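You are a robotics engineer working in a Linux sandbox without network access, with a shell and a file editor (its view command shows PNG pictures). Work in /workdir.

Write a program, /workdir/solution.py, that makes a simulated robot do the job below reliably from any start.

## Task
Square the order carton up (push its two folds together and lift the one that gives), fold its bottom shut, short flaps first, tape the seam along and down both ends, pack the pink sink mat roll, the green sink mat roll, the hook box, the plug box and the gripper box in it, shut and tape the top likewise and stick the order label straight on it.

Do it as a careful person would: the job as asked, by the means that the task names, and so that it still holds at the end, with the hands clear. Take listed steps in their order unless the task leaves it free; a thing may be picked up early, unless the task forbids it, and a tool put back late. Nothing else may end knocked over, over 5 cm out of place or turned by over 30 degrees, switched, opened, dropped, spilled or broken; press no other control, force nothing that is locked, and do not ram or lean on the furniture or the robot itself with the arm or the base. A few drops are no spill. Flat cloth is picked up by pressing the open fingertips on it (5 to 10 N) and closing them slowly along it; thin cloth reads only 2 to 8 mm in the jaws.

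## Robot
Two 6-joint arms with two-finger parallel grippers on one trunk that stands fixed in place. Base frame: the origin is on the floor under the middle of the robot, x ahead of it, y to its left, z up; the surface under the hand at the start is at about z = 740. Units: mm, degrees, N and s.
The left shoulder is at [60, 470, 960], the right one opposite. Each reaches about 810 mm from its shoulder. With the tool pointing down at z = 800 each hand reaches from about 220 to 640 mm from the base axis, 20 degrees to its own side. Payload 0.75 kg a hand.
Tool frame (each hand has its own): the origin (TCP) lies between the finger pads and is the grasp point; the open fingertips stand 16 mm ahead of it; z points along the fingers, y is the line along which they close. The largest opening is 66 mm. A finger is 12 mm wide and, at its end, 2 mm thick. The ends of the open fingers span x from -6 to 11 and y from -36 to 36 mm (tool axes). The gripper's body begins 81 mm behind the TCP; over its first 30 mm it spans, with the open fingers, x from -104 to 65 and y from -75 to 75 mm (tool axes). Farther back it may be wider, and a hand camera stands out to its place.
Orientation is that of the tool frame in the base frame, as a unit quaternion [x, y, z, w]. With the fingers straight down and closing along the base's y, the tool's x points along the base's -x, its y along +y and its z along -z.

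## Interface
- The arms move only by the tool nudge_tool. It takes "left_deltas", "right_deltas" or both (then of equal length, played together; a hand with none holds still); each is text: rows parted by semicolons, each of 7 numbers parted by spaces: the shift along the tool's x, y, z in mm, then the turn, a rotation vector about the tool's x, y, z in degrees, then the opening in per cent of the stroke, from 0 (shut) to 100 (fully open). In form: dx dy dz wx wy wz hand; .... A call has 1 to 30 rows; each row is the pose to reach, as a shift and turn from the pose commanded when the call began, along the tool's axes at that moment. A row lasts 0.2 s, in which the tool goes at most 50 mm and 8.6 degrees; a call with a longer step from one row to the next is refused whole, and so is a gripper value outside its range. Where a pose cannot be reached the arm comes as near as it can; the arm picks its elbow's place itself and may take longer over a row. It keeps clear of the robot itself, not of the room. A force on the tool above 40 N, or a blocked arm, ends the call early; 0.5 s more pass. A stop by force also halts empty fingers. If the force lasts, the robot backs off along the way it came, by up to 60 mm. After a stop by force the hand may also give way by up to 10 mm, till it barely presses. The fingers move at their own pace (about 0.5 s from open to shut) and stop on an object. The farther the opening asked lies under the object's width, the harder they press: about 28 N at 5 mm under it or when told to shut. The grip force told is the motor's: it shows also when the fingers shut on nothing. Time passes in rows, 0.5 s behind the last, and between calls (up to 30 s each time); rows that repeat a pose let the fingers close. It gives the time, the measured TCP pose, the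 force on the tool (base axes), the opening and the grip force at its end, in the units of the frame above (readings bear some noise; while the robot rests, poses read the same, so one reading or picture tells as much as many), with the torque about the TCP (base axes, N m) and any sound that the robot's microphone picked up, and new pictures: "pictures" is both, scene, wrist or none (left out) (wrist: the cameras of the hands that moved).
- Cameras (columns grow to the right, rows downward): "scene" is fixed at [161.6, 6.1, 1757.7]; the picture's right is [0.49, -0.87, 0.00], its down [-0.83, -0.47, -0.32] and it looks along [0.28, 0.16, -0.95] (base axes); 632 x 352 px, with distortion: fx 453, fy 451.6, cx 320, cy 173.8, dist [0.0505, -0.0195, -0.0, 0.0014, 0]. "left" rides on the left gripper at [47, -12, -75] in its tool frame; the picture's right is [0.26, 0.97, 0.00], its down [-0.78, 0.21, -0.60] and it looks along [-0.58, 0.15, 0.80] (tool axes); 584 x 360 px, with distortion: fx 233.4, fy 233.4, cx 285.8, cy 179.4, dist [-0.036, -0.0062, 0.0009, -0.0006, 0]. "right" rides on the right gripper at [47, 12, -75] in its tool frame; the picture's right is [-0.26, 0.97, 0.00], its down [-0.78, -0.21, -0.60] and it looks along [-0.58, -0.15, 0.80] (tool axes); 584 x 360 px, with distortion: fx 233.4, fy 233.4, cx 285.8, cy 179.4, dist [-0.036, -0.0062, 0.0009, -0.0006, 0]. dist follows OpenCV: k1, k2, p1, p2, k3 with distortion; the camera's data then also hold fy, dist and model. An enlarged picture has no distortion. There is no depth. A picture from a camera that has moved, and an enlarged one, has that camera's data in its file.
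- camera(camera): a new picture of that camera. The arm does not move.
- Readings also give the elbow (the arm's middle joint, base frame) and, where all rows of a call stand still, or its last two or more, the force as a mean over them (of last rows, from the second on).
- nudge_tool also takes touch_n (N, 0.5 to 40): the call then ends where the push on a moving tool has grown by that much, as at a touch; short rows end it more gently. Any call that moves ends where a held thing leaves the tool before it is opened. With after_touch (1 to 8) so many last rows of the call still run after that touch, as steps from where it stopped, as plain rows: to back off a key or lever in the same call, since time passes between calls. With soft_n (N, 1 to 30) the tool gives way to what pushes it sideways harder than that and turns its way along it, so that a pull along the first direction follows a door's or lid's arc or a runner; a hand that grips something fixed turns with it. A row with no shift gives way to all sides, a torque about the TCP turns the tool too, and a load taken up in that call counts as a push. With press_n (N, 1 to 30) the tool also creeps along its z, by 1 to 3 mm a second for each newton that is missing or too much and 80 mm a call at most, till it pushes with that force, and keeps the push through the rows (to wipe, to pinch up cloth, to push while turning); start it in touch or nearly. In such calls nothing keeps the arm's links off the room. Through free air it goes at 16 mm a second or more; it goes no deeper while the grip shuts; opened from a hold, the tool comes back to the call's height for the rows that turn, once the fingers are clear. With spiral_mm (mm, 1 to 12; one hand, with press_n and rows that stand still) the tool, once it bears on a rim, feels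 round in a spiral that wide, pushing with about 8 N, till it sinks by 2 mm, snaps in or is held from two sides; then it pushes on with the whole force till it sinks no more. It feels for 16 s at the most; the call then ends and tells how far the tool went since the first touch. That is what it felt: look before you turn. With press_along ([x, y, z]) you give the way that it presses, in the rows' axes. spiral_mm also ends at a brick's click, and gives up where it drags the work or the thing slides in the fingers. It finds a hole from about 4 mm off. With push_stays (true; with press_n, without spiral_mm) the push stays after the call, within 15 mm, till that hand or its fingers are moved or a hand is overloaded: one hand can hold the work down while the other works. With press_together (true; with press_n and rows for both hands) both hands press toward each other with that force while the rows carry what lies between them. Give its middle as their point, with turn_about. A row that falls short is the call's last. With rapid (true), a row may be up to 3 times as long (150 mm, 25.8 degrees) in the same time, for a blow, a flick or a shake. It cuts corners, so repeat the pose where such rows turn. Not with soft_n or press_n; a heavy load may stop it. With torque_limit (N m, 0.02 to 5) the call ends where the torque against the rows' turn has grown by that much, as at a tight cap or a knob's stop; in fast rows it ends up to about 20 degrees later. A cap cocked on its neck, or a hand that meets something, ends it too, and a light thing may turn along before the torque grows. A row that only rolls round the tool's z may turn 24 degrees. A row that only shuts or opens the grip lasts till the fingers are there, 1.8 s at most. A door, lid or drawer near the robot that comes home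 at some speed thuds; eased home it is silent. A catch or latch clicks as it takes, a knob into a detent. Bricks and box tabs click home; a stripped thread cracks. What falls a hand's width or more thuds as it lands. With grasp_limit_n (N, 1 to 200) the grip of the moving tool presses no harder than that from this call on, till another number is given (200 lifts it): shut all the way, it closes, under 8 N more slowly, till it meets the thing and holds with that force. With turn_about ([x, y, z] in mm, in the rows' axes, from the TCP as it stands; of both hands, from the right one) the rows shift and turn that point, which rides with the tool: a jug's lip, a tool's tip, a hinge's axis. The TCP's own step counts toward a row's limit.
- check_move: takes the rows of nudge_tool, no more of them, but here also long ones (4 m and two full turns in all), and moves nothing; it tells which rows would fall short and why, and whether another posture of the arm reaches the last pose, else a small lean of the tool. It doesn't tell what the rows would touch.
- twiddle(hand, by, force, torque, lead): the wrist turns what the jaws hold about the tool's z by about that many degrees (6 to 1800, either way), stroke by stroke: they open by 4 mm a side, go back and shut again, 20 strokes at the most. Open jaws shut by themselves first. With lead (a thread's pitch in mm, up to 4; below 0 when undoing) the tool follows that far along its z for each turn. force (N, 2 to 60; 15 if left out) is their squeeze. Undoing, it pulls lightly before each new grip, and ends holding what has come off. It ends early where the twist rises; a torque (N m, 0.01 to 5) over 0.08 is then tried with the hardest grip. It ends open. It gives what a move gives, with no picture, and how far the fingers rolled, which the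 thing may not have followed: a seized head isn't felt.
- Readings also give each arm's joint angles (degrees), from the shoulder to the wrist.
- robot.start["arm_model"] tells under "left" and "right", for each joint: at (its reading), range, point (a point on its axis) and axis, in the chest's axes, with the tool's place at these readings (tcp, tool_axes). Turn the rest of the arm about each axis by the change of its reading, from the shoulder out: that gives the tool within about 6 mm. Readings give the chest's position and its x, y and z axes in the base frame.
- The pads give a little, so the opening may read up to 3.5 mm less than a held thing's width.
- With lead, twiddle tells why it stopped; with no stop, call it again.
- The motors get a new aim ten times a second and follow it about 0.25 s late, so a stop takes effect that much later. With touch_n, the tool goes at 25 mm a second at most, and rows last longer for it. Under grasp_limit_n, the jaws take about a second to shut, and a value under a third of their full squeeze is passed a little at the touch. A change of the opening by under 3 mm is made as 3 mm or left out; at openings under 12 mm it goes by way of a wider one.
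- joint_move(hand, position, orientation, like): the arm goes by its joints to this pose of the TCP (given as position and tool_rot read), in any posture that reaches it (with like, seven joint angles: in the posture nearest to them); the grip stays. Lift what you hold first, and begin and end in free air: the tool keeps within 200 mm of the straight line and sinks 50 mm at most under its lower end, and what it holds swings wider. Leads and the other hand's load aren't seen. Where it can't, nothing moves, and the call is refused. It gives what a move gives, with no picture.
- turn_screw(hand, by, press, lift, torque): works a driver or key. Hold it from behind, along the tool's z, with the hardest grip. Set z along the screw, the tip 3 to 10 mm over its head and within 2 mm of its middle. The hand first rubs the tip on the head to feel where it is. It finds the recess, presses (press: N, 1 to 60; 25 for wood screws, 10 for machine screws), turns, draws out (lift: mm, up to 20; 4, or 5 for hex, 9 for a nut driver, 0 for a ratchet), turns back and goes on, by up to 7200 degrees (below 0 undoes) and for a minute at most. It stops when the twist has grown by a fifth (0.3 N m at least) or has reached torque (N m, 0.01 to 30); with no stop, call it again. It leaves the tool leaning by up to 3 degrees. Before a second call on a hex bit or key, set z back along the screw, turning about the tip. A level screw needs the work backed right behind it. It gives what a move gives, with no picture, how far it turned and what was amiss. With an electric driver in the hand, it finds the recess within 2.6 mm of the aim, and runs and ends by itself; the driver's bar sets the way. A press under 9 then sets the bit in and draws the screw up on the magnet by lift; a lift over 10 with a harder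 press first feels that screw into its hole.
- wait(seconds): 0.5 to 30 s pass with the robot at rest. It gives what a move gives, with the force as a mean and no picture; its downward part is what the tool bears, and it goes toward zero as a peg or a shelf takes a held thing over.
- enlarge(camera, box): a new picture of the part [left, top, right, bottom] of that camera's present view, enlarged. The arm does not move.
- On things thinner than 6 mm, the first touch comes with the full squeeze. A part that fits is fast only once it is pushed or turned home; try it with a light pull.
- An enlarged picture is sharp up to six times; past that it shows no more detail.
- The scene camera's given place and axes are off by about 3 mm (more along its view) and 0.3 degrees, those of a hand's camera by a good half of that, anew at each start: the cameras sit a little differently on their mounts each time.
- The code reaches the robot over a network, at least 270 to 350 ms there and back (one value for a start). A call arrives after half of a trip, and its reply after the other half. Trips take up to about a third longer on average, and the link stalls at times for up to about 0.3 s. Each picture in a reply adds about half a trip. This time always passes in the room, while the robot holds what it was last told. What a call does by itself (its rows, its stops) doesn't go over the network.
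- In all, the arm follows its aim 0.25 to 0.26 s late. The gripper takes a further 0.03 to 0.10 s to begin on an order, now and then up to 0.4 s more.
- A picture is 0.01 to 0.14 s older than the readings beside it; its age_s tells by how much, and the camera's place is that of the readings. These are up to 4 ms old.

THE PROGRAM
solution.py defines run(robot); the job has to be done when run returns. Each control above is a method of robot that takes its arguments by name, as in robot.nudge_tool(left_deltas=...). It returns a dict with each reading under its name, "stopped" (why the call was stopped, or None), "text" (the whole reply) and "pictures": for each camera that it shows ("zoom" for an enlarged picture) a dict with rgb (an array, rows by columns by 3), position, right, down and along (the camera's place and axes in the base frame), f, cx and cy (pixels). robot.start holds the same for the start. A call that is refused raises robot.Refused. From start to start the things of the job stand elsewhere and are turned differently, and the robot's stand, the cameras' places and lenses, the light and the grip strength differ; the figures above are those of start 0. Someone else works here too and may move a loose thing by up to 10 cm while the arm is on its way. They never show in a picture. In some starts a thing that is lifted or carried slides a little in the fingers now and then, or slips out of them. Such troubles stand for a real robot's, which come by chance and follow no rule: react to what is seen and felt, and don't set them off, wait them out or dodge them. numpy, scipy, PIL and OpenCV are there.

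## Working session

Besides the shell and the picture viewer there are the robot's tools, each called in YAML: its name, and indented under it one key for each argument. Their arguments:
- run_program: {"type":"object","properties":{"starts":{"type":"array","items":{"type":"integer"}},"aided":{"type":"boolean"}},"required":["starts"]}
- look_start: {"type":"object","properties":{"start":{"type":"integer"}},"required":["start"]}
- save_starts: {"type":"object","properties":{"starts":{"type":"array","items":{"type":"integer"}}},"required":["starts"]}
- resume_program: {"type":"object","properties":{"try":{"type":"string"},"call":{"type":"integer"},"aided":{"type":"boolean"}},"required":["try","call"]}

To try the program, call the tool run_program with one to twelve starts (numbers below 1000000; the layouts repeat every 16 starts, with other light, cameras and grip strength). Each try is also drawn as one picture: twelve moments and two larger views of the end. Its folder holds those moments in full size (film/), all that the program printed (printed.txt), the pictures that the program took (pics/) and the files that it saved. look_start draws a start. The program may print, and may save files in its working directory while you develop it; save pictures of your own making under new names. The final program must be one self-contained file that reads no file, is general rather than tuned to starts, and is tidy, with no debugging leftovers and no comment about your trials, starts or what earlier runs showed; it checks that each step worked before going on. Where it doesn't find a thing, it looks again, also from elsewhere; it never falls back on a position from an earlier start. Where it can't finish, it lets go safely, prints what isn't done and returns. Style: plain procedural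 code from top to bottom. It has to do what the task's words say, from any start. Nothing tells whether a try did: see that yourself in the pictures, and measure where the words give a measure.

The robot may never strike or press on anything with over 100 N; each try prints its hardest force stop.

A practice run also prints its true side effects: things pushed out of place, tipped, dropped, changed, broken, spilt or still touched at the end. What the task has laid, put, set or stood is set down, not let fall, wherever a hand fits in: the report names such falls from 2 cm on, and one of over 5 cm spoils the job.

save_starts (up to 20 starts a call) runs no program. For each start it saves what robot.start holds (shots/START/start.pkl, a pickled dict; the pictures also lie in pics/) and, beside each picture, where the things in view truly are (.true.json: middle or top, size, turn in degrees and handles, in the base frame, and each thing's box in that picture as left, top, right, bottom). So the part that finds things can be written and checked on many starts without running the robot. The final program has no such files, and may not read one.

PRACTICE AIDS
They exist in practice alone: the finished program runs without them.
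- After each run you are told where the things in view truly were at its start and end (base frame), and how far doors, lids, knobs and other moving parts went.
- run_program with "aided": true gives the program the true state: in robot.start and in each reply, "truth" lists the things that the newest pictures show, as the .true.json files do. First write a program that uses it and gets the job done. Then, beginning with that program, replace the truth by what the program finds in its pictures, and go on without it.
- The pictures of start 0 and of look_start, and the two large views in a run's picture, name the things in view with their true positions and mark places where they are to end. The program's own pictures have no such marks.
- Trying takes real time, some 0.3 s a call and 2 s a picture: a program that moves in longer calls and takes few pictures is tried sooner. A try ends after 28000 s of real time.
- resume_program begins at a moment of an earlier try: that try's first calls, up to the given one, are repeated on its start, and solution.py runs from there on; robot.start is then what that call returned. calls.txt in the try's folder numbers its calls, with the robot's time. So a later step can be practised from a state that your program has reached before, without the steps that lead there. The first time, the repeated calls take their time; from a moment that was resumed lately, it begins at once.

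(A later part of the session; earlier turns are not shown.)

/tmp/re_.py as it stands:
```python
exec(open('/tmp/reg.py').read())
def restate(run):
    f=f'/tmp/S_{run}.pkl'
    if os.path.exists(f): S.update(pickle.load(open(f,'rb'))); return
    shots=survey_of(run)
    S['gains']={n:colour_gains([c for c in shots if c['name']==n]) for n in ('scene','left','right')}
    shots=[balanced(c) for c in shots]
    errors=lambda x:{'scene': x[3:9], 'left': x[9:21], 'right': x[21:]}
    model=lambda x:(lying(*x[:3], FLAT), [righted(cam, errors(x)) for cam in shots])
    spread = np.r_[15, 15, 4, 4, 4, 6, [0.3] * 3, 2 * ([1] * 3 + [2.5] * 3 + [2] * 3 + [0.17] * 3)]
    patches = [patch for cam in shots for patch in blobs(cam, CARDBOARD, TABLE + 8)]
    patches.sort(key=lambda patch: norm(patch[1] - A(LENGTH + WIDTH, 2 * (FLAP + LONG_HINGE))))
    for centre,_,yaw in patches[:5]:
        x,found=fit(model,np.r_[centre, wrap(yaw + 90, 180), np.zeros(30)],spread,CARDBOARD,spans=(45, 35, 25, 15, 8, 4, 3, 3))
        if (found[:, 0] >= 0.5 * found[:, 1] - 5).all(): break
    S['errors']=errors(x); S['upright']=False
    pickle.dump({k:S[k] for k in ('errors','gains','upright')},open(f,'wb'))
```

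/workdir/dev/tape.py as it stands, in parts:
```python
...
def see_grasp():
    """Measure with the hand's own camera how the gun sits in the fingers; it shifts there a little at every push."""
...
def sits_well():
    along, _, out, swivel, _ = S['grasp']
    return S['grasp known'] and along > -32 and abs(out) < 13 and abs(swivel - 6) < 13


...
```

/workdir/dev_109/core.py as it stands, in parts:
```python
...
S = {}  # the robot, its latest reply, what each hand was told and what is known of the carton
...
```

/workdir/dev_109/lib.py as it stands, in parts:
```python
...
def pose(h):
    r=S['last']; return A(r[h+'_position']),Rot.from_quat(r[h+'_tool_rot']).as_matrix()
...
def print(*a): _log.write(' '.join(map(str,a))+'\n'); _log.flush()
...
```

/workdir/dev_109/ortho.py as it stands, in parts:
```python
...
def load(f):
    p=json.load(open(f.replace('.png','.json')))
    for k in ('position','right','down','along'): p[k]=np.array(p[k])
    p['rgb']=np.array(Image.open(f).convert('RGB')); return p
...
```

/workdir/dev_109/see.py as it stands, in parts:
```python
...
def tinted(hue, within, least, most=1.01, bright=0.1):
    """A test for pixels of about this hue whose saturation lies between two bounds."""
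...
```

View /tmp/m120.png

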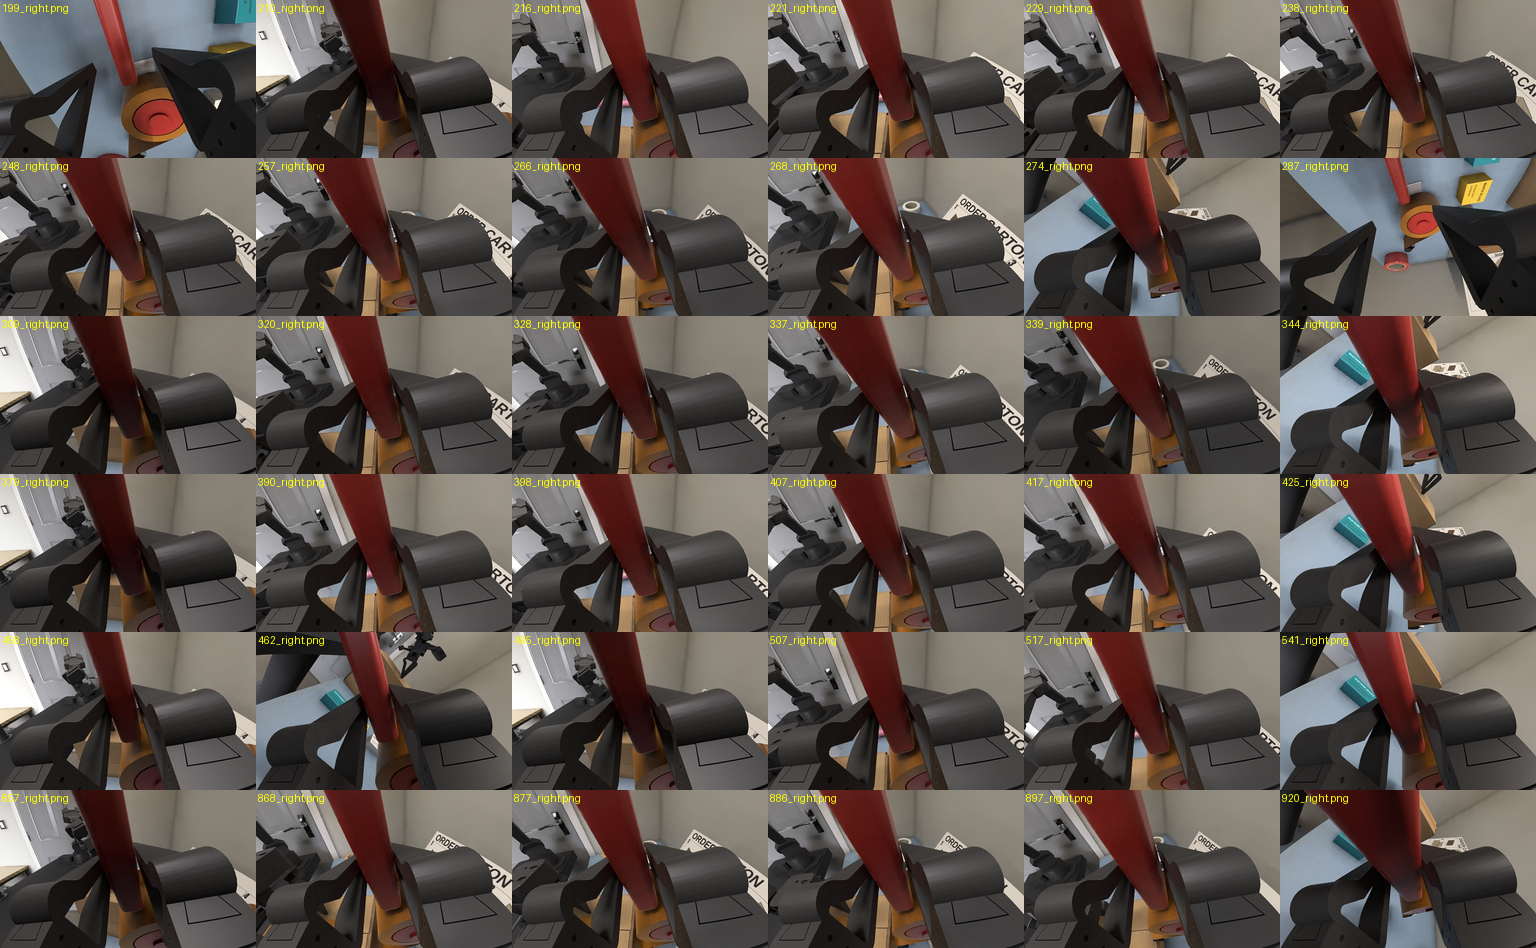

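```bash
cd /workdir; cat /tmp/reg.py | head -60; cat dev/see.py | head -150
```

```text
exec(open('/workdir/dev/off.py').read())
RUNS=sorted(os.path.basename(d) for d in glob.glob('/workdir/runs/087_*'))
def raw(run,file):
    keep=S['errors'],S.get('gains'); S['errors']={'scene':np.zeros(6),'left':np.zeros(12),'right':np.zeros(12)}; S['gains']={k:np.ones(3) for k in S['errors']}
    cam=load(run,file); S['errors'],S['gains']=keep; return cam
def survey_of(run):
    fs=[os.path.basename(f)[:-4] for f in sorted(glob.glob(f'/workdir/runs/{run}/pics/*.png'))]
    return [raw(run,f) for f in fs if not f.startswith('000')][:14]
def gains_of(run):
    sh=survey_of(run); return {n:colour_gains([c for c in sh if c['name']==n]) for n in ('scene','left','right')}
def regain(cam,old,new): return {**cam,'rgb':(cam['rgb']/old[cam['name']]*new[cam['name']]).astype(np.float32)}


# ---------------------------------------------------------------- seeing

def project(cam, points):
    d = A(points) - cam['position']
    depth = np.maximum(d @ cam['along'], 1)
    x, y = d @ cam['right'] / depth, d @ cam['down'] / depth
    k1, k2, p1, p2, k3 = cam.get('dist', [0] * 5)
    r2 = np.minimum(x * x + y * y, 4)
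    s = 1 + r2 * (k1 + r2 * (k2 + r2 * k3))
    x, y = x * s + 2 * p1 * x * y + p2 * (r2 + 2 * x * x), y * s + p1 * (r2 + 2 * y * y) + 2 * p2 * x * y
    return np.stack([cam['cx'] + cam['f'] * x, cam['cy'] + cam.get('fy', cam['f']) * y], -1)


def rays(cam, pixels):
    K = A([[cam['f'], 0, cam['cx']], [0, cam.get('fy', cam['f']), cam['cy']], [0, 0, 1]])
    xy = cv2.undistortPoints(A(pixels).reshape(-1, 1, 2), K, A(cam.get('dist', [0] * 5))).reshape(-1, 2)
    return xy[:, :1] * cam['right'] + xy[:, 1:] * cam['down'] + cam['along']


def at_height(cam, pixels, z):
    d = rays(cam, pixels)
    return cam['position'] + d * ((z - cam['position'][2]) / d[:, 2])[:, None]


def moved(cam, d, about):
    R = spin(d[3:])
    return {**cam, 'position': about + d[:3] + R @ (cam['position'] - about),
            **{k: R @ cam[k] for k in ('right', 'down', 'along')}}


def righted(cam, errors):
    """A picture with its camera's true place, given the errors of its mount and of its arm's joints."""
    if cam['name'] == 'scene':
        return moved(cam, errors['scene'], cam['position'])
    (p, R), e = cam['tool'], errors[cam['name']]
    return moved(moved(cam, np.r_[R @ e[6:9], R @ e[9:]], cam['position']), cam['sway'] @ e[:6], p)


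def solid(centre, axes, *size):
    return A(centre), axes, A(size) / 2


def arm_solids(hand, p, R, opening):
    """An arm as blocks, a little too large: they hide what lies behind them."""
    _, axes, joints = arm(hand, p, R)
    out = [solid(p + R @ A(1, side * (opening + thick - 4) / 2, z), R, wide, thick, length)
           for z, length, wide, thick in ((7, 22, 34, 14), (-15, 22, 48, 25), (-50, 48, 64, 36)) for side in (-1, 1)]
    out += [solid(p + R @ A(0, 0, -90), R, 64, 168, 40), solid(p + R @ A(-20, 0, -112), R, 190, 64, 72),
            solid(p + R @ A(0, 0, -170), R, 96, 96, 140)]
    upper, fore = (frame(b - a, axes[1]) for a, b in (joints[1:3], joints[2:4]))
    return out + [solid(joints[1], upper, 120, 100, 130), solid((joints[1] + joints[2]) / 2, upper, 56, 70, UPPER_ARM),
                  solid(joints[2] + 40 * fore[:, 2], fore, 110, 90, 200),
                  solid(joints[3] - 80 * fore[:, 2], fore, 62, 62, 220)]


def robot_solids():
    return [block for h in HANDS for block in arm_solids(h, *pose(h), width(h))]


def with_arrays(cam):
    return {**cam, **{k: A(cam[k]) for k in ('position', 'right', 'down', 'along')}}


def picture(name, point=None, radius=None):
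    """A picture from a camera; the scene camera's may be enlarged to show that far round a point."""
    if point is None:
        cam = S['robot'].camera(camera=name)['pictures'][name]
    else:
        lens = S['lens']
        rows, columns = lens['rgb'].shape[:2]
        half = np.minimum(lens['f'] * radius / norm(point - lens['position']), rows / 2) * A(columns / rows, 1)
        middle = np.clip(project(lens, point), half, A(columns, rows) - half)
        box = np.r_[middle - half, middle + half].round().astype(int).tolist()
        cam = S['robot'].enlarge(camera=name, box=box)['pictures']['zoom']
    cam = {**with_arrays(cam), 'name': name, 'hiding': robot_solids()}
    if name in HANDS:
        cam.update(tool=reading(name), sway=sway(name, *reading(name)))
    return cam


def balanced(cam):
    return {**cam, 'rgb': (cam['rgb'] * S['gains'][cam['name']]).astype(np.float32)}


def view(name, *where):
    """A picture with its camera's true place, in even colours."""
    return balanced(righted(picture(name, *where), S['errors']))


def first_hit(cam, pixels, solids):
    """For each pixel, the number of the solid that shows there, or -1."""
    d = rays(cam, pixels)
    nearest, which = np.full(len(d), np.inf), np.full(len(d), -1)
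    for k, (centre, axes, half) in enumerate(solids):
        origin, way = (cam['position'] - centre) @ axes, d @ axes + 1e-12
        a, b = (-half - origin) / way, (half - origin) / way
        enters = np.minimum(a, b).max(1)
        hit = (enters < np.maximum(a, b).min(1)) & (enters > 0) & (enters < nearest)
        nearest[hit], which[hit] = enters[hit], k
    return which


def in_picture(cam, pixels):
    return ((pixels > 4) & (pixels < A(cam['rgb'].shape[1::-1]) - 5)).all(-1)


def edge_points(solids, spacing):
    """Points along the edges: their solid's number, place and direction in its axes."""
    out = []
    for k, (_, _, half) in enumerate(solids):
        for i in np.flatnonzero(half > 3):
            count = int(max(2, 2 * half[i] // spacing))
            out += [(k, *(half * np.roll([(2 * t + 1) / count - 1, a, b], i)), *np.eye(3)[i])
                    for t in range(count) for a in (-1, 1) for b in (-1, 1)]
    out = A(out)
    return out[:, 0].astype(int), out[:, 1:4], out[:, 4:]


def placed(solids, which, local):
    centres, axes = A([s[0] for s in solids]), A([s[1] for s in solids])
    return centres[which] + np.einsum('nij,nj->ni', axes[which], local)


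def outline(cam, solids, points):
    """The edge points that lie on the outline in this picture, with their pixels and outward normals."""
    which, local, along = points
    pixels = project(cam, placed(solids, which, local))
    tangent = project(cam, placed(solids, which, local + along)) - pixels
    normal = tangent[:, ::-1] * A(1, -1) / (np.linalg.norm(tangent, axis=1, keepdims=True) + 1e-9)
    a, b = (first_hit(cam, pixels + s * normal, solids + cam['hiding']) for s in (-0.3, 0.3))
    normal[a < 0] *= -1
    good = ((a < 0) != (b < 0)) & (np.maximum(a, b) < len(solids))
    good &= in_picture(cam, pixels)
    return np.flatnonzero(good), pixels[good], normal[good]


def sample(image, pixels):
    pixels = pixels.astype(np.float32)
    return cv2.remap(image, pixels[..., 0], pixels[..., 1], cv2.INTER_LINEAR, borderMode=cv2.BORDER_REPLICATE)


def find_edges(rgb, tinted, pixels, normal, span):
    """How far along each normal the thing's colour ends, and whether it clearly does.

    Within a short span a sharp change counts too, since the floor has the colour of cardboard.
    """
    if not len(pixels):
        return np.zeros(0), np.zeros(0, bool)
```

```bash
cd /workdir; cat > /tmp/ends.py <<'E'
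import sys,cv2,numpy as np,glob
run=sys.argv[1]; ks=sys.argv[2:]
ims=[]
for k in ks:
    im=cv2.imread(f'runs/{run}_start{k}/film.png')
    c=im[620:980,0:640].copy()
    cv2.putText(c,k,(5,350),0,0.9,(0,255,255),2)
    ims.append(c)
while len(ims)%3: ims.append(np.zeros_like(ims[0]))
cv2.imwrite('/tmp/ends.png',np.vstack([np.hstack(ims[i:i+3]) for i in range(0,len(ims),3)]))
E
python3 /tmp/ends.py 109 113 118 119 121 122 123 124 125 126 127 128
```

```text
(no output)
```

View /tmp/ends.png

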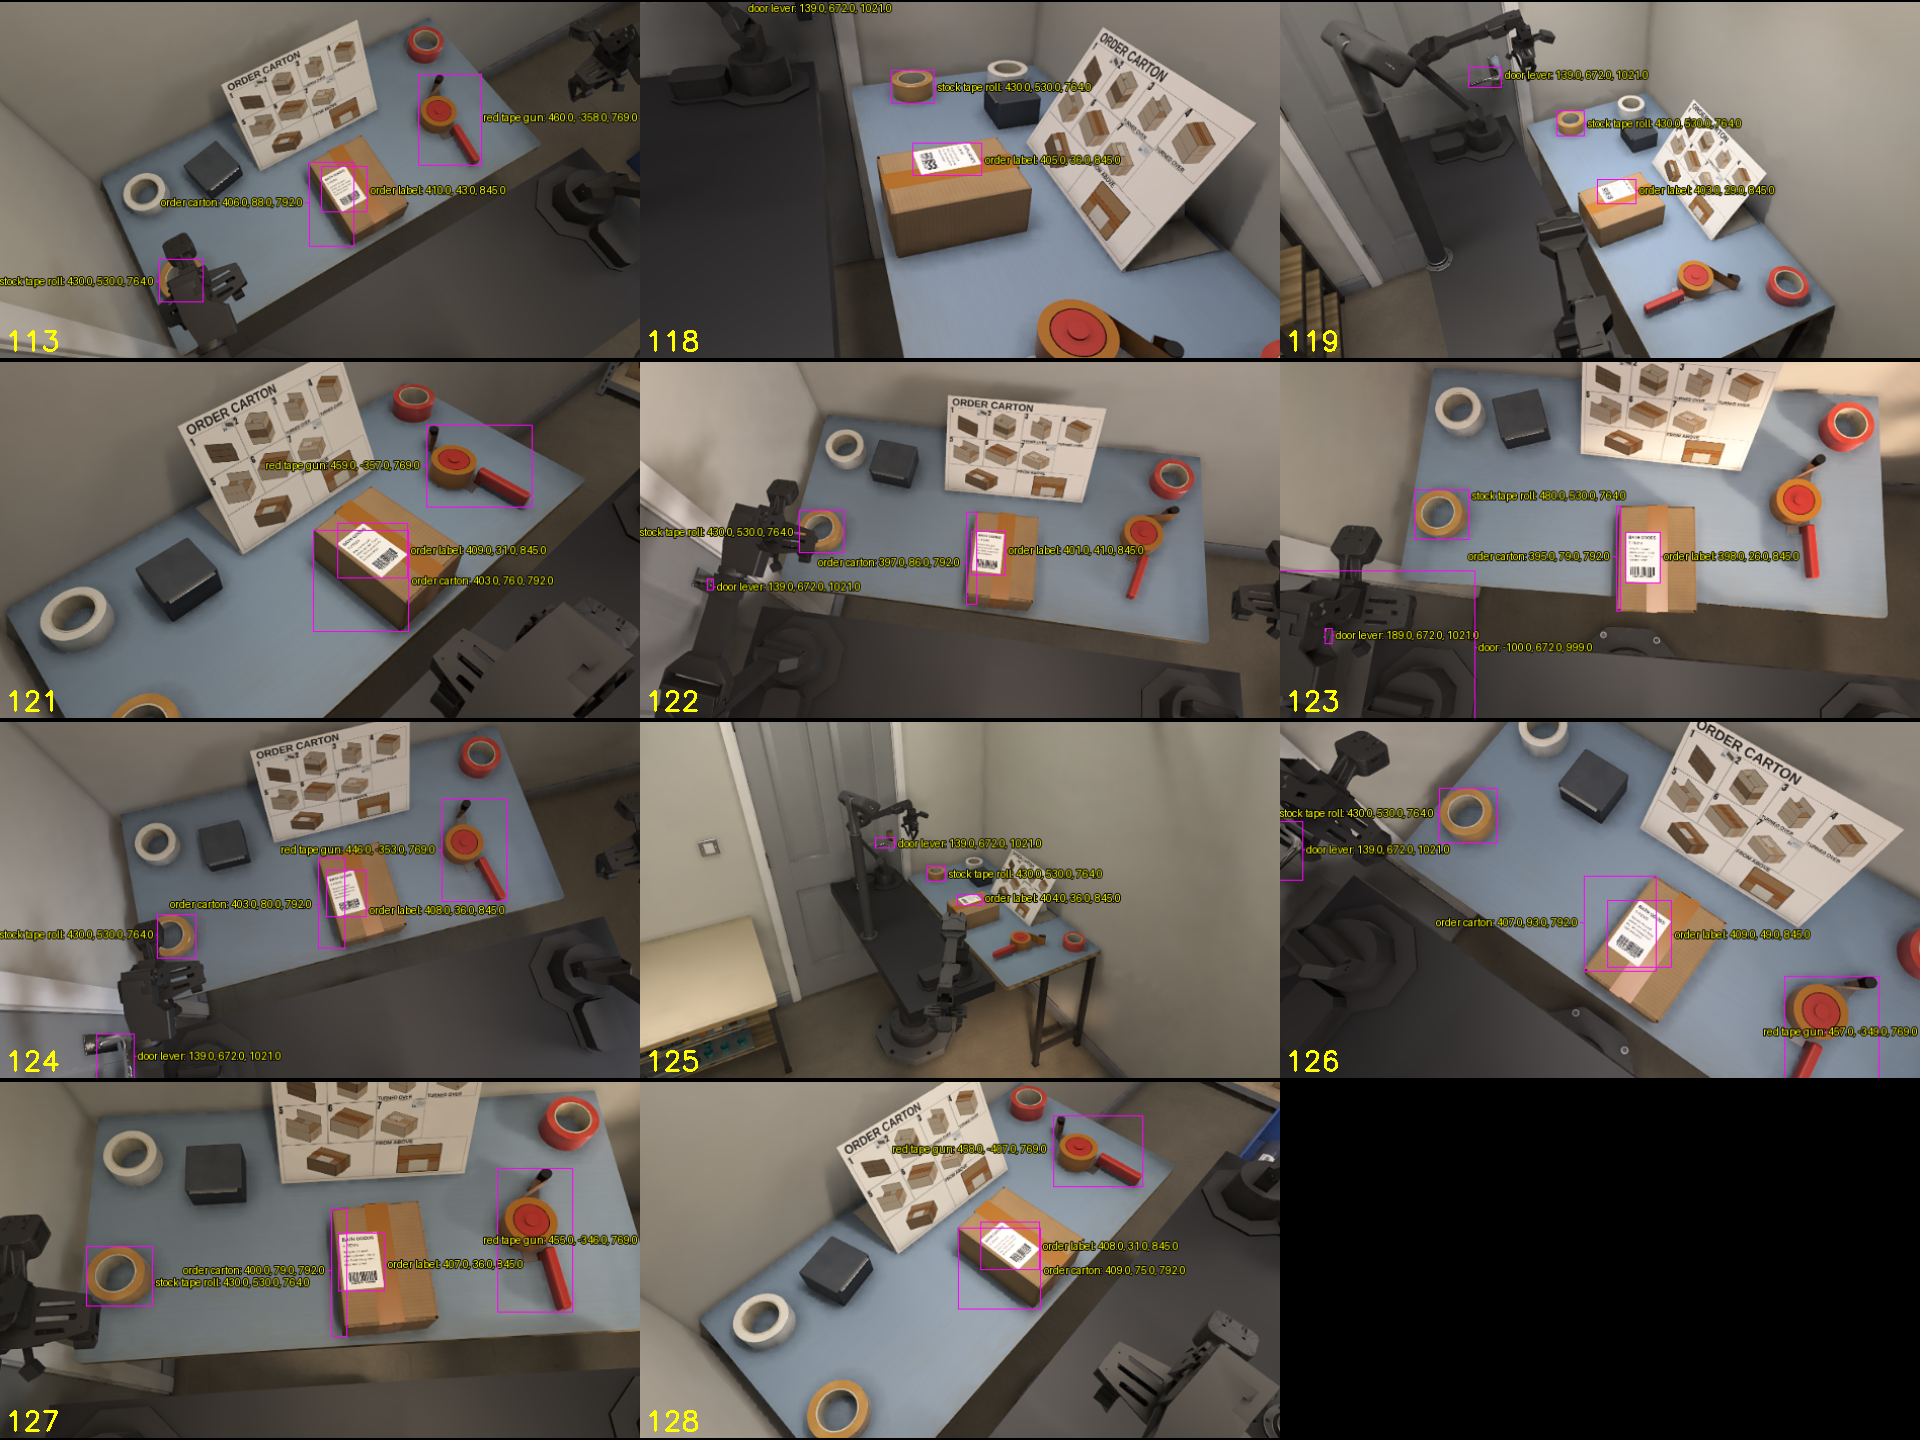

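```bash
cd /workdir; cat > /tmp/walls.py <<'E'
import sys,cv2,numpy as np,glob,json,os
run=sys.argv[1]; ks=sys.argv[2:]
rows=[]
for k in ks:
    fs=sorted(glob.glob(f'runs/{run}_start{k}/pics/*_right.json'),key=lambda f:int(os.path.basename(f).split('_')[0]))
    ims=[]
    for f in fs:
        j=json.load(open(f)); p=j['position']; a=j['along']
        if p[0]>550 and -240<p[1]<-100 and abs(a[0])<0.25 and a[1]>0.7 and -0.7<a[2]<-0.48 and p[2]<1060:
            im=cv2.imread(f[:-5]+'.png')[30:250,150:450]
            im=cv2.resize(im,None,fx=0.62,fy=0.62,interpolation=cv2.INTER_AREA)
            cv2.putText(im,k+':'+os.path.basename(f).split('_')[0],(2,12),0,0.45,(0,255,255),1)
            ims.append(im)
    print(k,len(ims))
    rows.append(ims)
n=max(map(len,rows))
out=np.vstack([np.hstack(r+[np.zeros_like(rows[0][0])]*(n-len(r))) for r in rows])
cv2.imwrite('/tmp/walls.png',out)
E
python3 /tmp/walls.py 109 113 118 119 121 122 123 124 125 126 127 128 120
```

```text
113 7
118 4
119 7
121 7
122 5
123 7
124 6
125 9
126 9
127 7
128 10
120 2
```

View /tmp/walls.png

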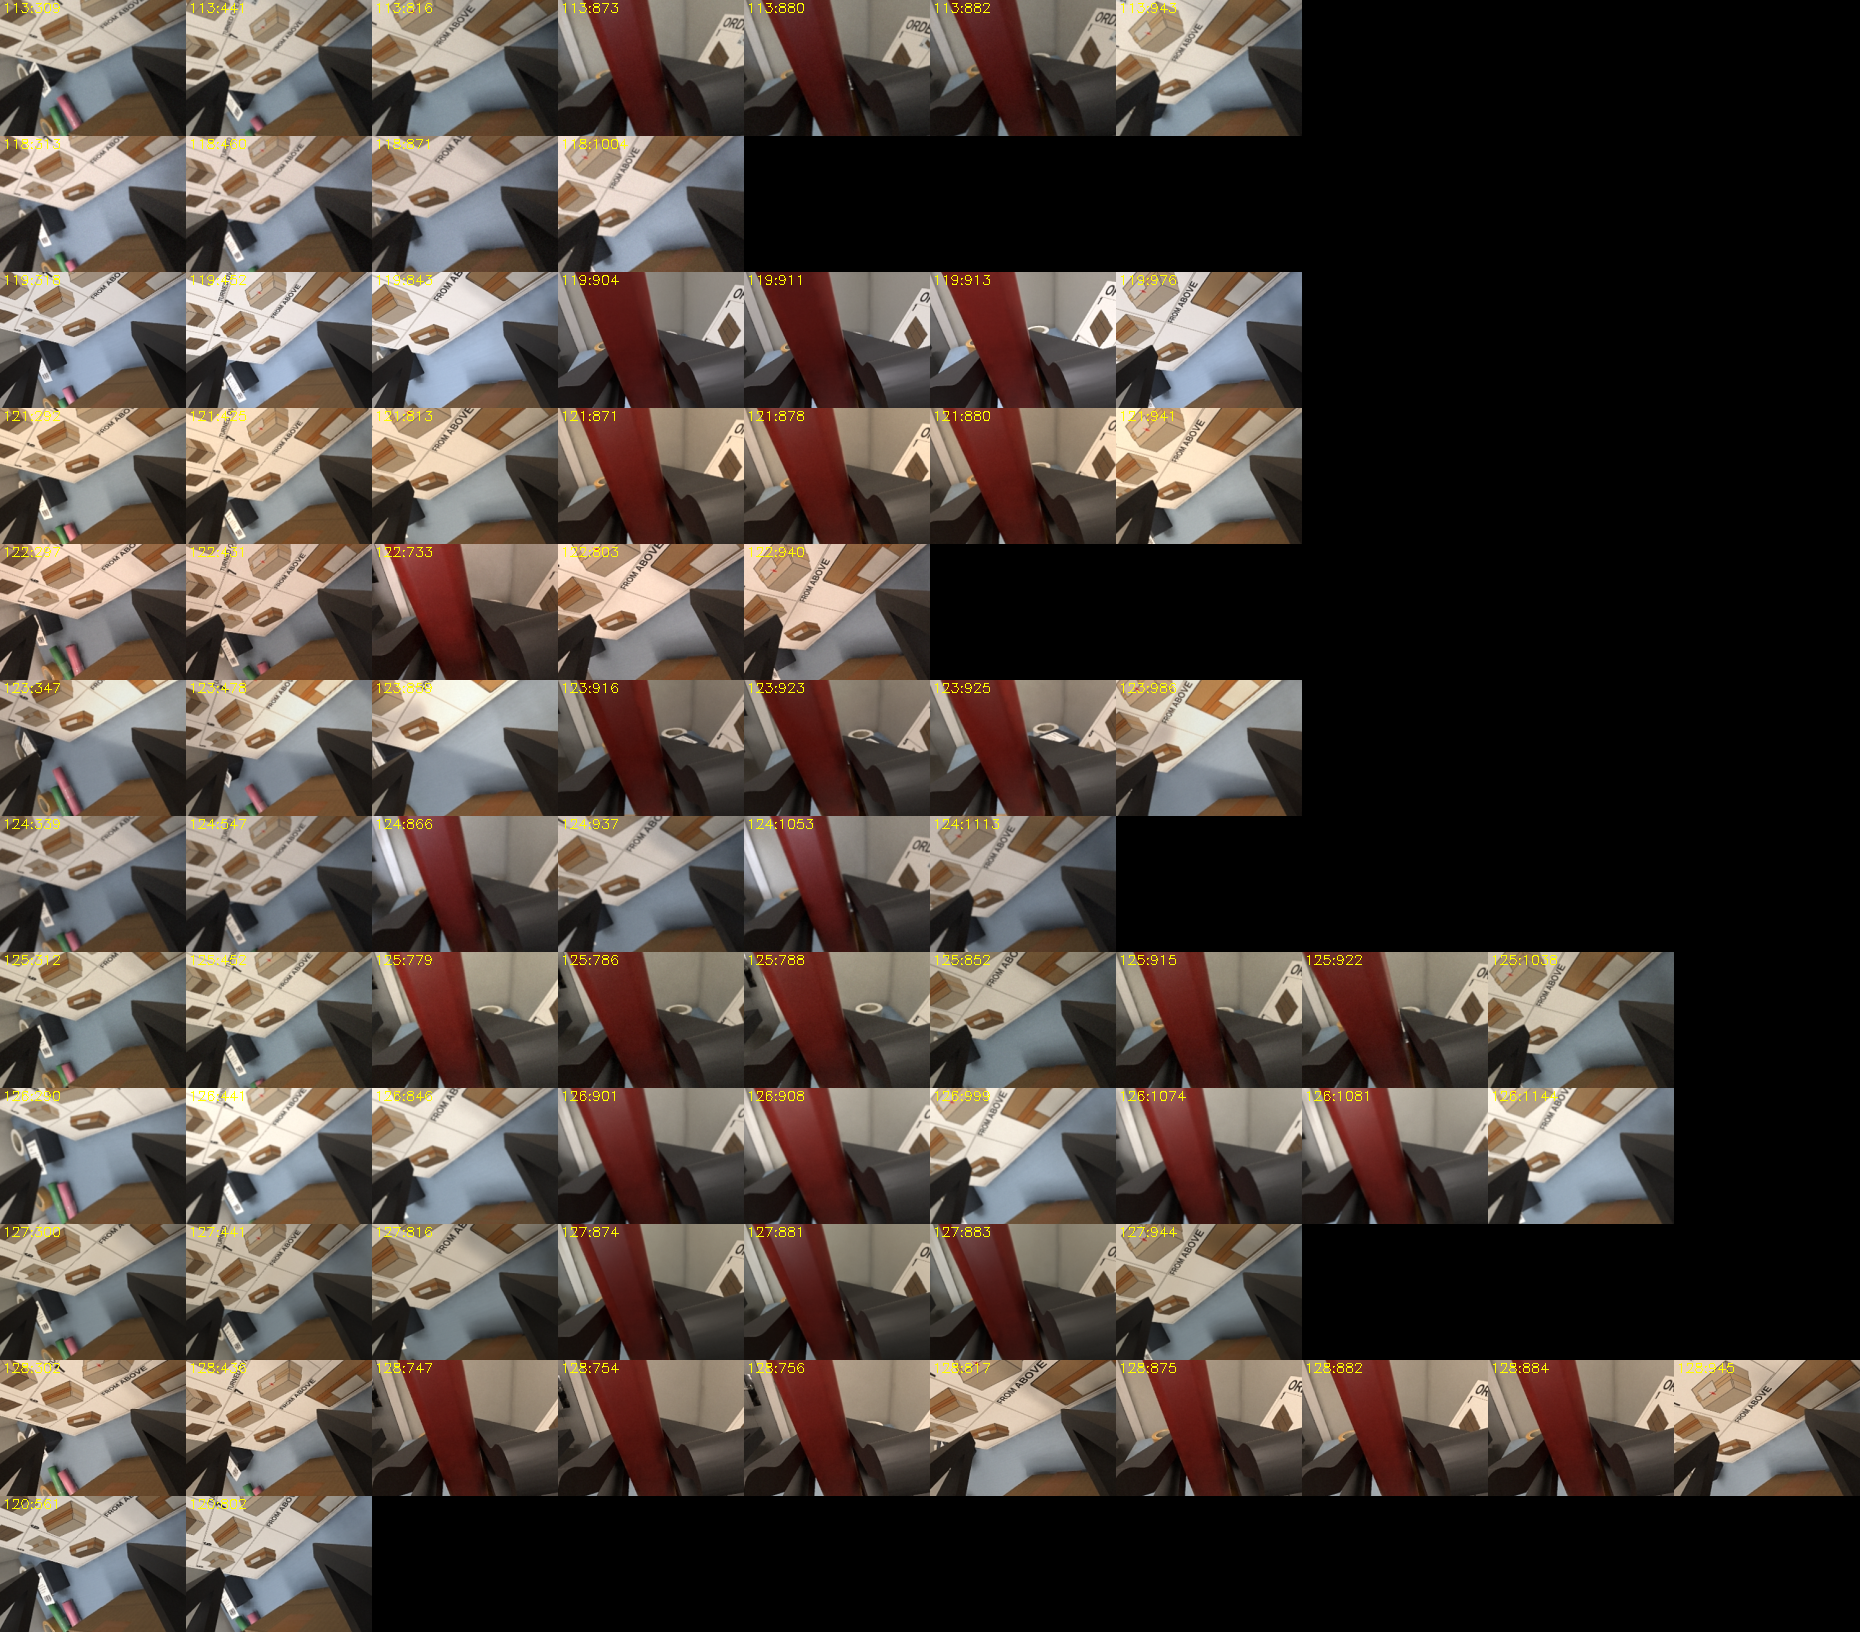

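```bash
cd /workdir; cat dev/off.py; cat dev/things.py
```

```text
import pickle,sys,os,glob,json,time
os.chdir('/tmp')
for f in ('core','see','carton'): exec(compile(open(f'/workdir/dev/{f}.py').read(),f,'exec'))
np.set_printoptions(precision=2,suppress=True,linewidth=200)
S['shoulder']={h:A(60,470*SIDE[h],960) for h in HANDS}
S['errors']={'scene':np.zeros(6),'left':np.zeros(12),'right':np.zeros(12)}
def fake(**p):
    r=S.setdefault('reply',{})
    for h,v in p.items(): r.update({h+'_position':v[0],h+'_tool_rot':Rotation.from_matrix(v[1]).as_quat(),h+'_gripper_width':66})
def draw(cam,solids,sc=1,col=(0,255,0),im=None):
    if im is None: im=cv2.resize(cam['rgb'],None,fx=sc,fy=sc,interpolation=cv2.INTER_CUBIC)
    for u in outline(cam,solids,edge_points(solids,8))[1]: cv2.circle(im,tuple(int(v) for v in ((u+.5)*sc-.5)*16),12,col,-1,cv2.LINE_AA,4)
    return im
def show(ims,cols=3,name='m'):
    H=max(i.shape[0] for i in ims); W=max(i.shape[1] for i in ims); out=np.zeros((H*-(-len(ims)//cols),W*cols,3),np.uint8)
    for k,i in enumerate(ims): out[k//cols*H:k//cols*H+i.shape[0],k%cols*W:k%cols*W+i.shape[1]]=i
    cv2.imwrite(f'/workdir/pics/{name}.png',out[...,::-1])
for f in ('calib','things','open_up','close','tape','pack','label'): exec(compile(open(f'/workdir/dev/{f}.py').read(),f,'exec'))
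def T(*a,**k): pass
def state(run,ck='1'):
    S.update(pickle.load(open(f'/workdir/runs/{run}/ck_{ck}.pkl','rb')))
def load(run,file,width=66):
    j=json.load(open(f'/workdir/runs/{run}/pics/{file}.json')); name=file.split('_')[1].replace('zoom','scene')
    cam={**j,'name':name,'rgb':cv2.imread(f'/workdir/runs/{run}/pics/{file}.png')[...,::-1],**{k:A(j[k]) for k in ('position','right','down','along')}}
    fake(**{h:(A(250,470*SIDE[h]-25,1120),DOWN) for h in HANDS})
    if name in HANDS:
        s=SIDE[name]; M=A([unit([0.26*s,0.97,0]),unit([-.78,.21*s,-.6]),unit([-.58,.15*s,.8])])
        R=Rotation.from_matrix(A([cam['right'],cam['down'],cam['along']]).T@M).as_matrix(); p=cam['position']-R@A(47,-12*s,-75)
        fake(**{name:(p,R)}); S['reply'][name+'_gripper_width']=width; cam.update(tool=(p,R),sway=sway(name,p,R))
    cam['hiding']=robot_solids(); cam=righted(cam,S['errors'])
    return {**cam,'rgb':(cam['rgb']*S['gains'][name]).astype(np.float32)}
def u8(cam): return {**cam,'rgb':np.clip(cam['rgb'],0,255).astype(np.uint8)}


# ---------------------------------------------------------------- the goods, the tape gun and the label

GUN_HUB, GUN_HANDLE = A(-105.5, 60, 27), A(-227, 33, 0)  # from the roller, as the gun lies

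# For each thing: a colour, and the size and middle height of what shows in it (of the gun, its hub).
# The boxes and the gun are looked for on the right, the rolls and the label on the left.
THINGS = {
    'pink sink mat roll': (tinted(-6, 20, 0.15, 0.62), A(200, 37.5, 37.5), 20),
    'green sink mat roll': (tinted(114, 34, 0.13), A(200, 37.5, 37.5), 20),
    'hook box': (tinted(174, 19, 0.14), A(80, 45, 35), 17.5),
    'plug box': (tinted(47, 11, 0.33), A(50, 50, 35), 17.5),
    'gripper box': (pale, A(70, 40, 30), 15),
    'tape gun': (tinted(3, 11, 0.4), A(71, 71, 1), 56),
    'gun handle': (tinted(3, 11, 0.4), A(126, 30, 22), 25),
    'label': (pale, A(114, 76, 1), 74.5),
}


def drum(centre, axes, diameter, length):
    """A cylinder along the third axis, as a prism of six blocks."""
    return [solid(centre, axes @ turn(Z, a), diameter * 0.99, diameter * 0.265, length) for a in range(0, 180, 30)]


def shape(name, x, y, yaw):
    _, size, height = THINGS[name]
    centre, axes = A(x, y, TABLE + height), turn(Z, yaw)
    if name == 'tape gun':
        return drum(centre, axes, *size[1:]) + [solid(centre + axes @ (GUN_HANDLE - GUN_HUB), axes, 126, 22, 30)]
    if 'roll' in name:
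        return drum(centre, axes @ frame(X, Z), size[1], size[0])
    return [solid(centre, axes, *size)]


def candidates(name, cam):
    """Where this picture has patches of the thing's colour and about its size, the likeliest first."""
    tint, size, height = THINGS[name]
    side, out = 1 if 'roll' in name or name == 'label' else -1, []
    patches = sorted(blobs(cam, tint, TABLE + height), key=lambda patch: norm(patch[1] - size[:2] - size[2] / 4))
    for centre, sides, yaw in patches:
        fitting = (sides > 0.4 * size[:2]).all() and (sides < size[:2] + 12 + 1.8 * size[2]).all()
        on_its_side = 220 < centre[0] < 800 and -80 < side * centre[1] < 600
        if fitting and on_its_side and all(norm(centre - other[:2]) > 15 for other in out):
            out.append(A(*centre, yaw))
    return out[:4]


def recognise(name, cam, guess, turns=(0,), least=0.55):
    """The thing's place (x, y, yaw), if this share of its outline fits the picture near the guess."""
    cam = {**cam, 'hiding': cam['hiding'] + S['panels']}
    fits = [fit(lambda x: (shape(name, *x), [cam]), guess + A(0, 0, more), (15, 15, 15), THINGS[name][0],
                spans=(25, 15, 8, 4, 3), spacing=6) for more in turns]
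    place, ((found, shown),) = max(fits, key=lambda f: f[1][0, 0])
    T('recognise', name, cam['name'], f1(place), found, shown, SEEN(name, cam, guess, turns))
    return place if found > max(15, least * shown) else None


def search(name, cam, least=0.6):
    turns = range(0, 360, 20) if name == 'tape gun' else (0, -10, 10) if 'roll' in name else range(0, 180, 30)
    for guess in candidates(name, cam):
        radius = 200 if name == 'tape gun' else 120
        close = view('scene', A(*guess[:2], TABLE + 30), radius) if cam['name'] == 'scene' else cam
        place = recognise(name, close, guess, turns, least)
        if place is not None:
            return place
    return None


def views(hand):
    """Pictures of a hand's side of the table, as far as asked for: the scene camera's, then the hand's own."""
    side = SIDE[hand]
    yield view('scene', A(450, 330 * side, TABLE), 330)
    for x, y, heading in ((420, 300, -80), (290, 300, 0), (440, 200, 60), (500, 330, 0), (350, 330, -110)):
        go(hand, up(at(hand), max(0, 990 - at(hand)[0][2])))
        go(hand, *swing(hand, (A(x, side * y, 990), turn(Z, side * heading) @ DOWN)), hold=2)
        yield view(hand)
    park(hand)


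def find(name, hand):
    """Look for a thing from place after place, and a second time with lower demands."""
    for least in (0.6, 0.45):
        for cam in views(hand):
            place = search(name, cam, least)
            if place is not None:
                return place
    raise Trouble(f'the {name} was not found')


def hover(name, hand, over):
    """Bring the hand down to over(place, rise), looking at the thing on the way; begin anew if it has moved."""
    def sighted():
        for camera in ('scene', hand) if name == 'label' else (hand, 'scene'):
            cam = view(hand) if camera == hand else view('scene', A(*place[:2], TABLE + 50), 120)
            seen = recognise(name, cam, place, least=least)
            if seen is not None:
                return seen
        return None

    place = find(name, hand)
    for least in (0.55, 0.55, 0.45, 0.4):
        for rise in (120, 45):
            go(hand, *swing(hand, over(place, rise)), step=40, fix=1)
            seen = sighted()
            T('note', 'hover', rise, WHERE(name))
            if seen is None or norm(seen - place) > 12:
                break
            place = seen
        else:
            return place
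        go(hand, over(place, 120))
        place = seen if seen is not None else search(name, view(hand))
        if place is None:
            park(hand)
            place = find(name, hand)
    raise Trouble(f'the {name} could not be made out from close by')
```

```bash
cd /workdir; python3 - <<'E'
s=open('/tmp/walls.py').read()
s=s.replace("im=cv2.imread(f[:-5]+'.png')[30:250,150:450]","im=cv2.imread(f[:-5]+'.png')\n            if im[20:80,240:300].mean((0,1))[1]<60: continue\n            im=np.clip(im[195:360,215:475]*1.7,0,255).astype(np.uint8)").replace("fx=0.62,fy=0.62","fx=0.8,fy=0.8")
s=s.replace("n=max(map(len,rows))","rows=[(r+[np.zeros_like(rows[0][0])]*5)[:5] for r in rows]; rows=[rows[i]+rows[i+1] for i in range(0,len(rows),2)]\nn=max(map(len,rows))")
open('/tmp/walls.py','w').write(s)
E
python3 /tmp/walls.py 109 113 118 119 121 122 123 124 125 126 127 128 120 | tr '\n' ';'
cat > /tmp/g120.py <<'E'
exec(open('/tmp/re_.py').read())
run='109_start120'; restate(run)
S['grasp'],S['gun offset'],S['seat']=np.zeros((3,5))
fs=sorted([os.path.basename(f)[:-4] for f in glob.glob(f'/workdir/runs/{run}/pics/*_right.png')],key=lambda f:int(f.split('_')[0]))
import builtins
for f in fs:
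    n=int(f.split('_')[0])
    if not 209<n<925: continue
    cam=load(run,f,22)
    im=cam['rgb']; red=tinted(3,13,0.3,bright=0.06)(im[10:80,150:350]).mean()
    if red<0.2: S['grasp']=np.zeros(5); continue
    globals()['view']=lambda *a: cam
    globals()['GUN']=lambda *a: 0
    see_grasp()
    print(n,np.round(S['grasp']),S['grasp known'],sits_well(),np.round(pose('right')[0]))
E
python3 /tmp/g120.py
```

```text
113 4;118 4;119 4;121 4;122 4;123 4;124 5;125 5;126 9;127 7;128 4;120 2;Traceback (most recent call last):
  File "/tmp/g120.py", line 14, in <module>
    see_grasp()
    ~~~~~~~~~^^
  File "tape", line 60, in see_grasp
NameError: name 'f1' is not defined. Did you mean: 'f'?
```

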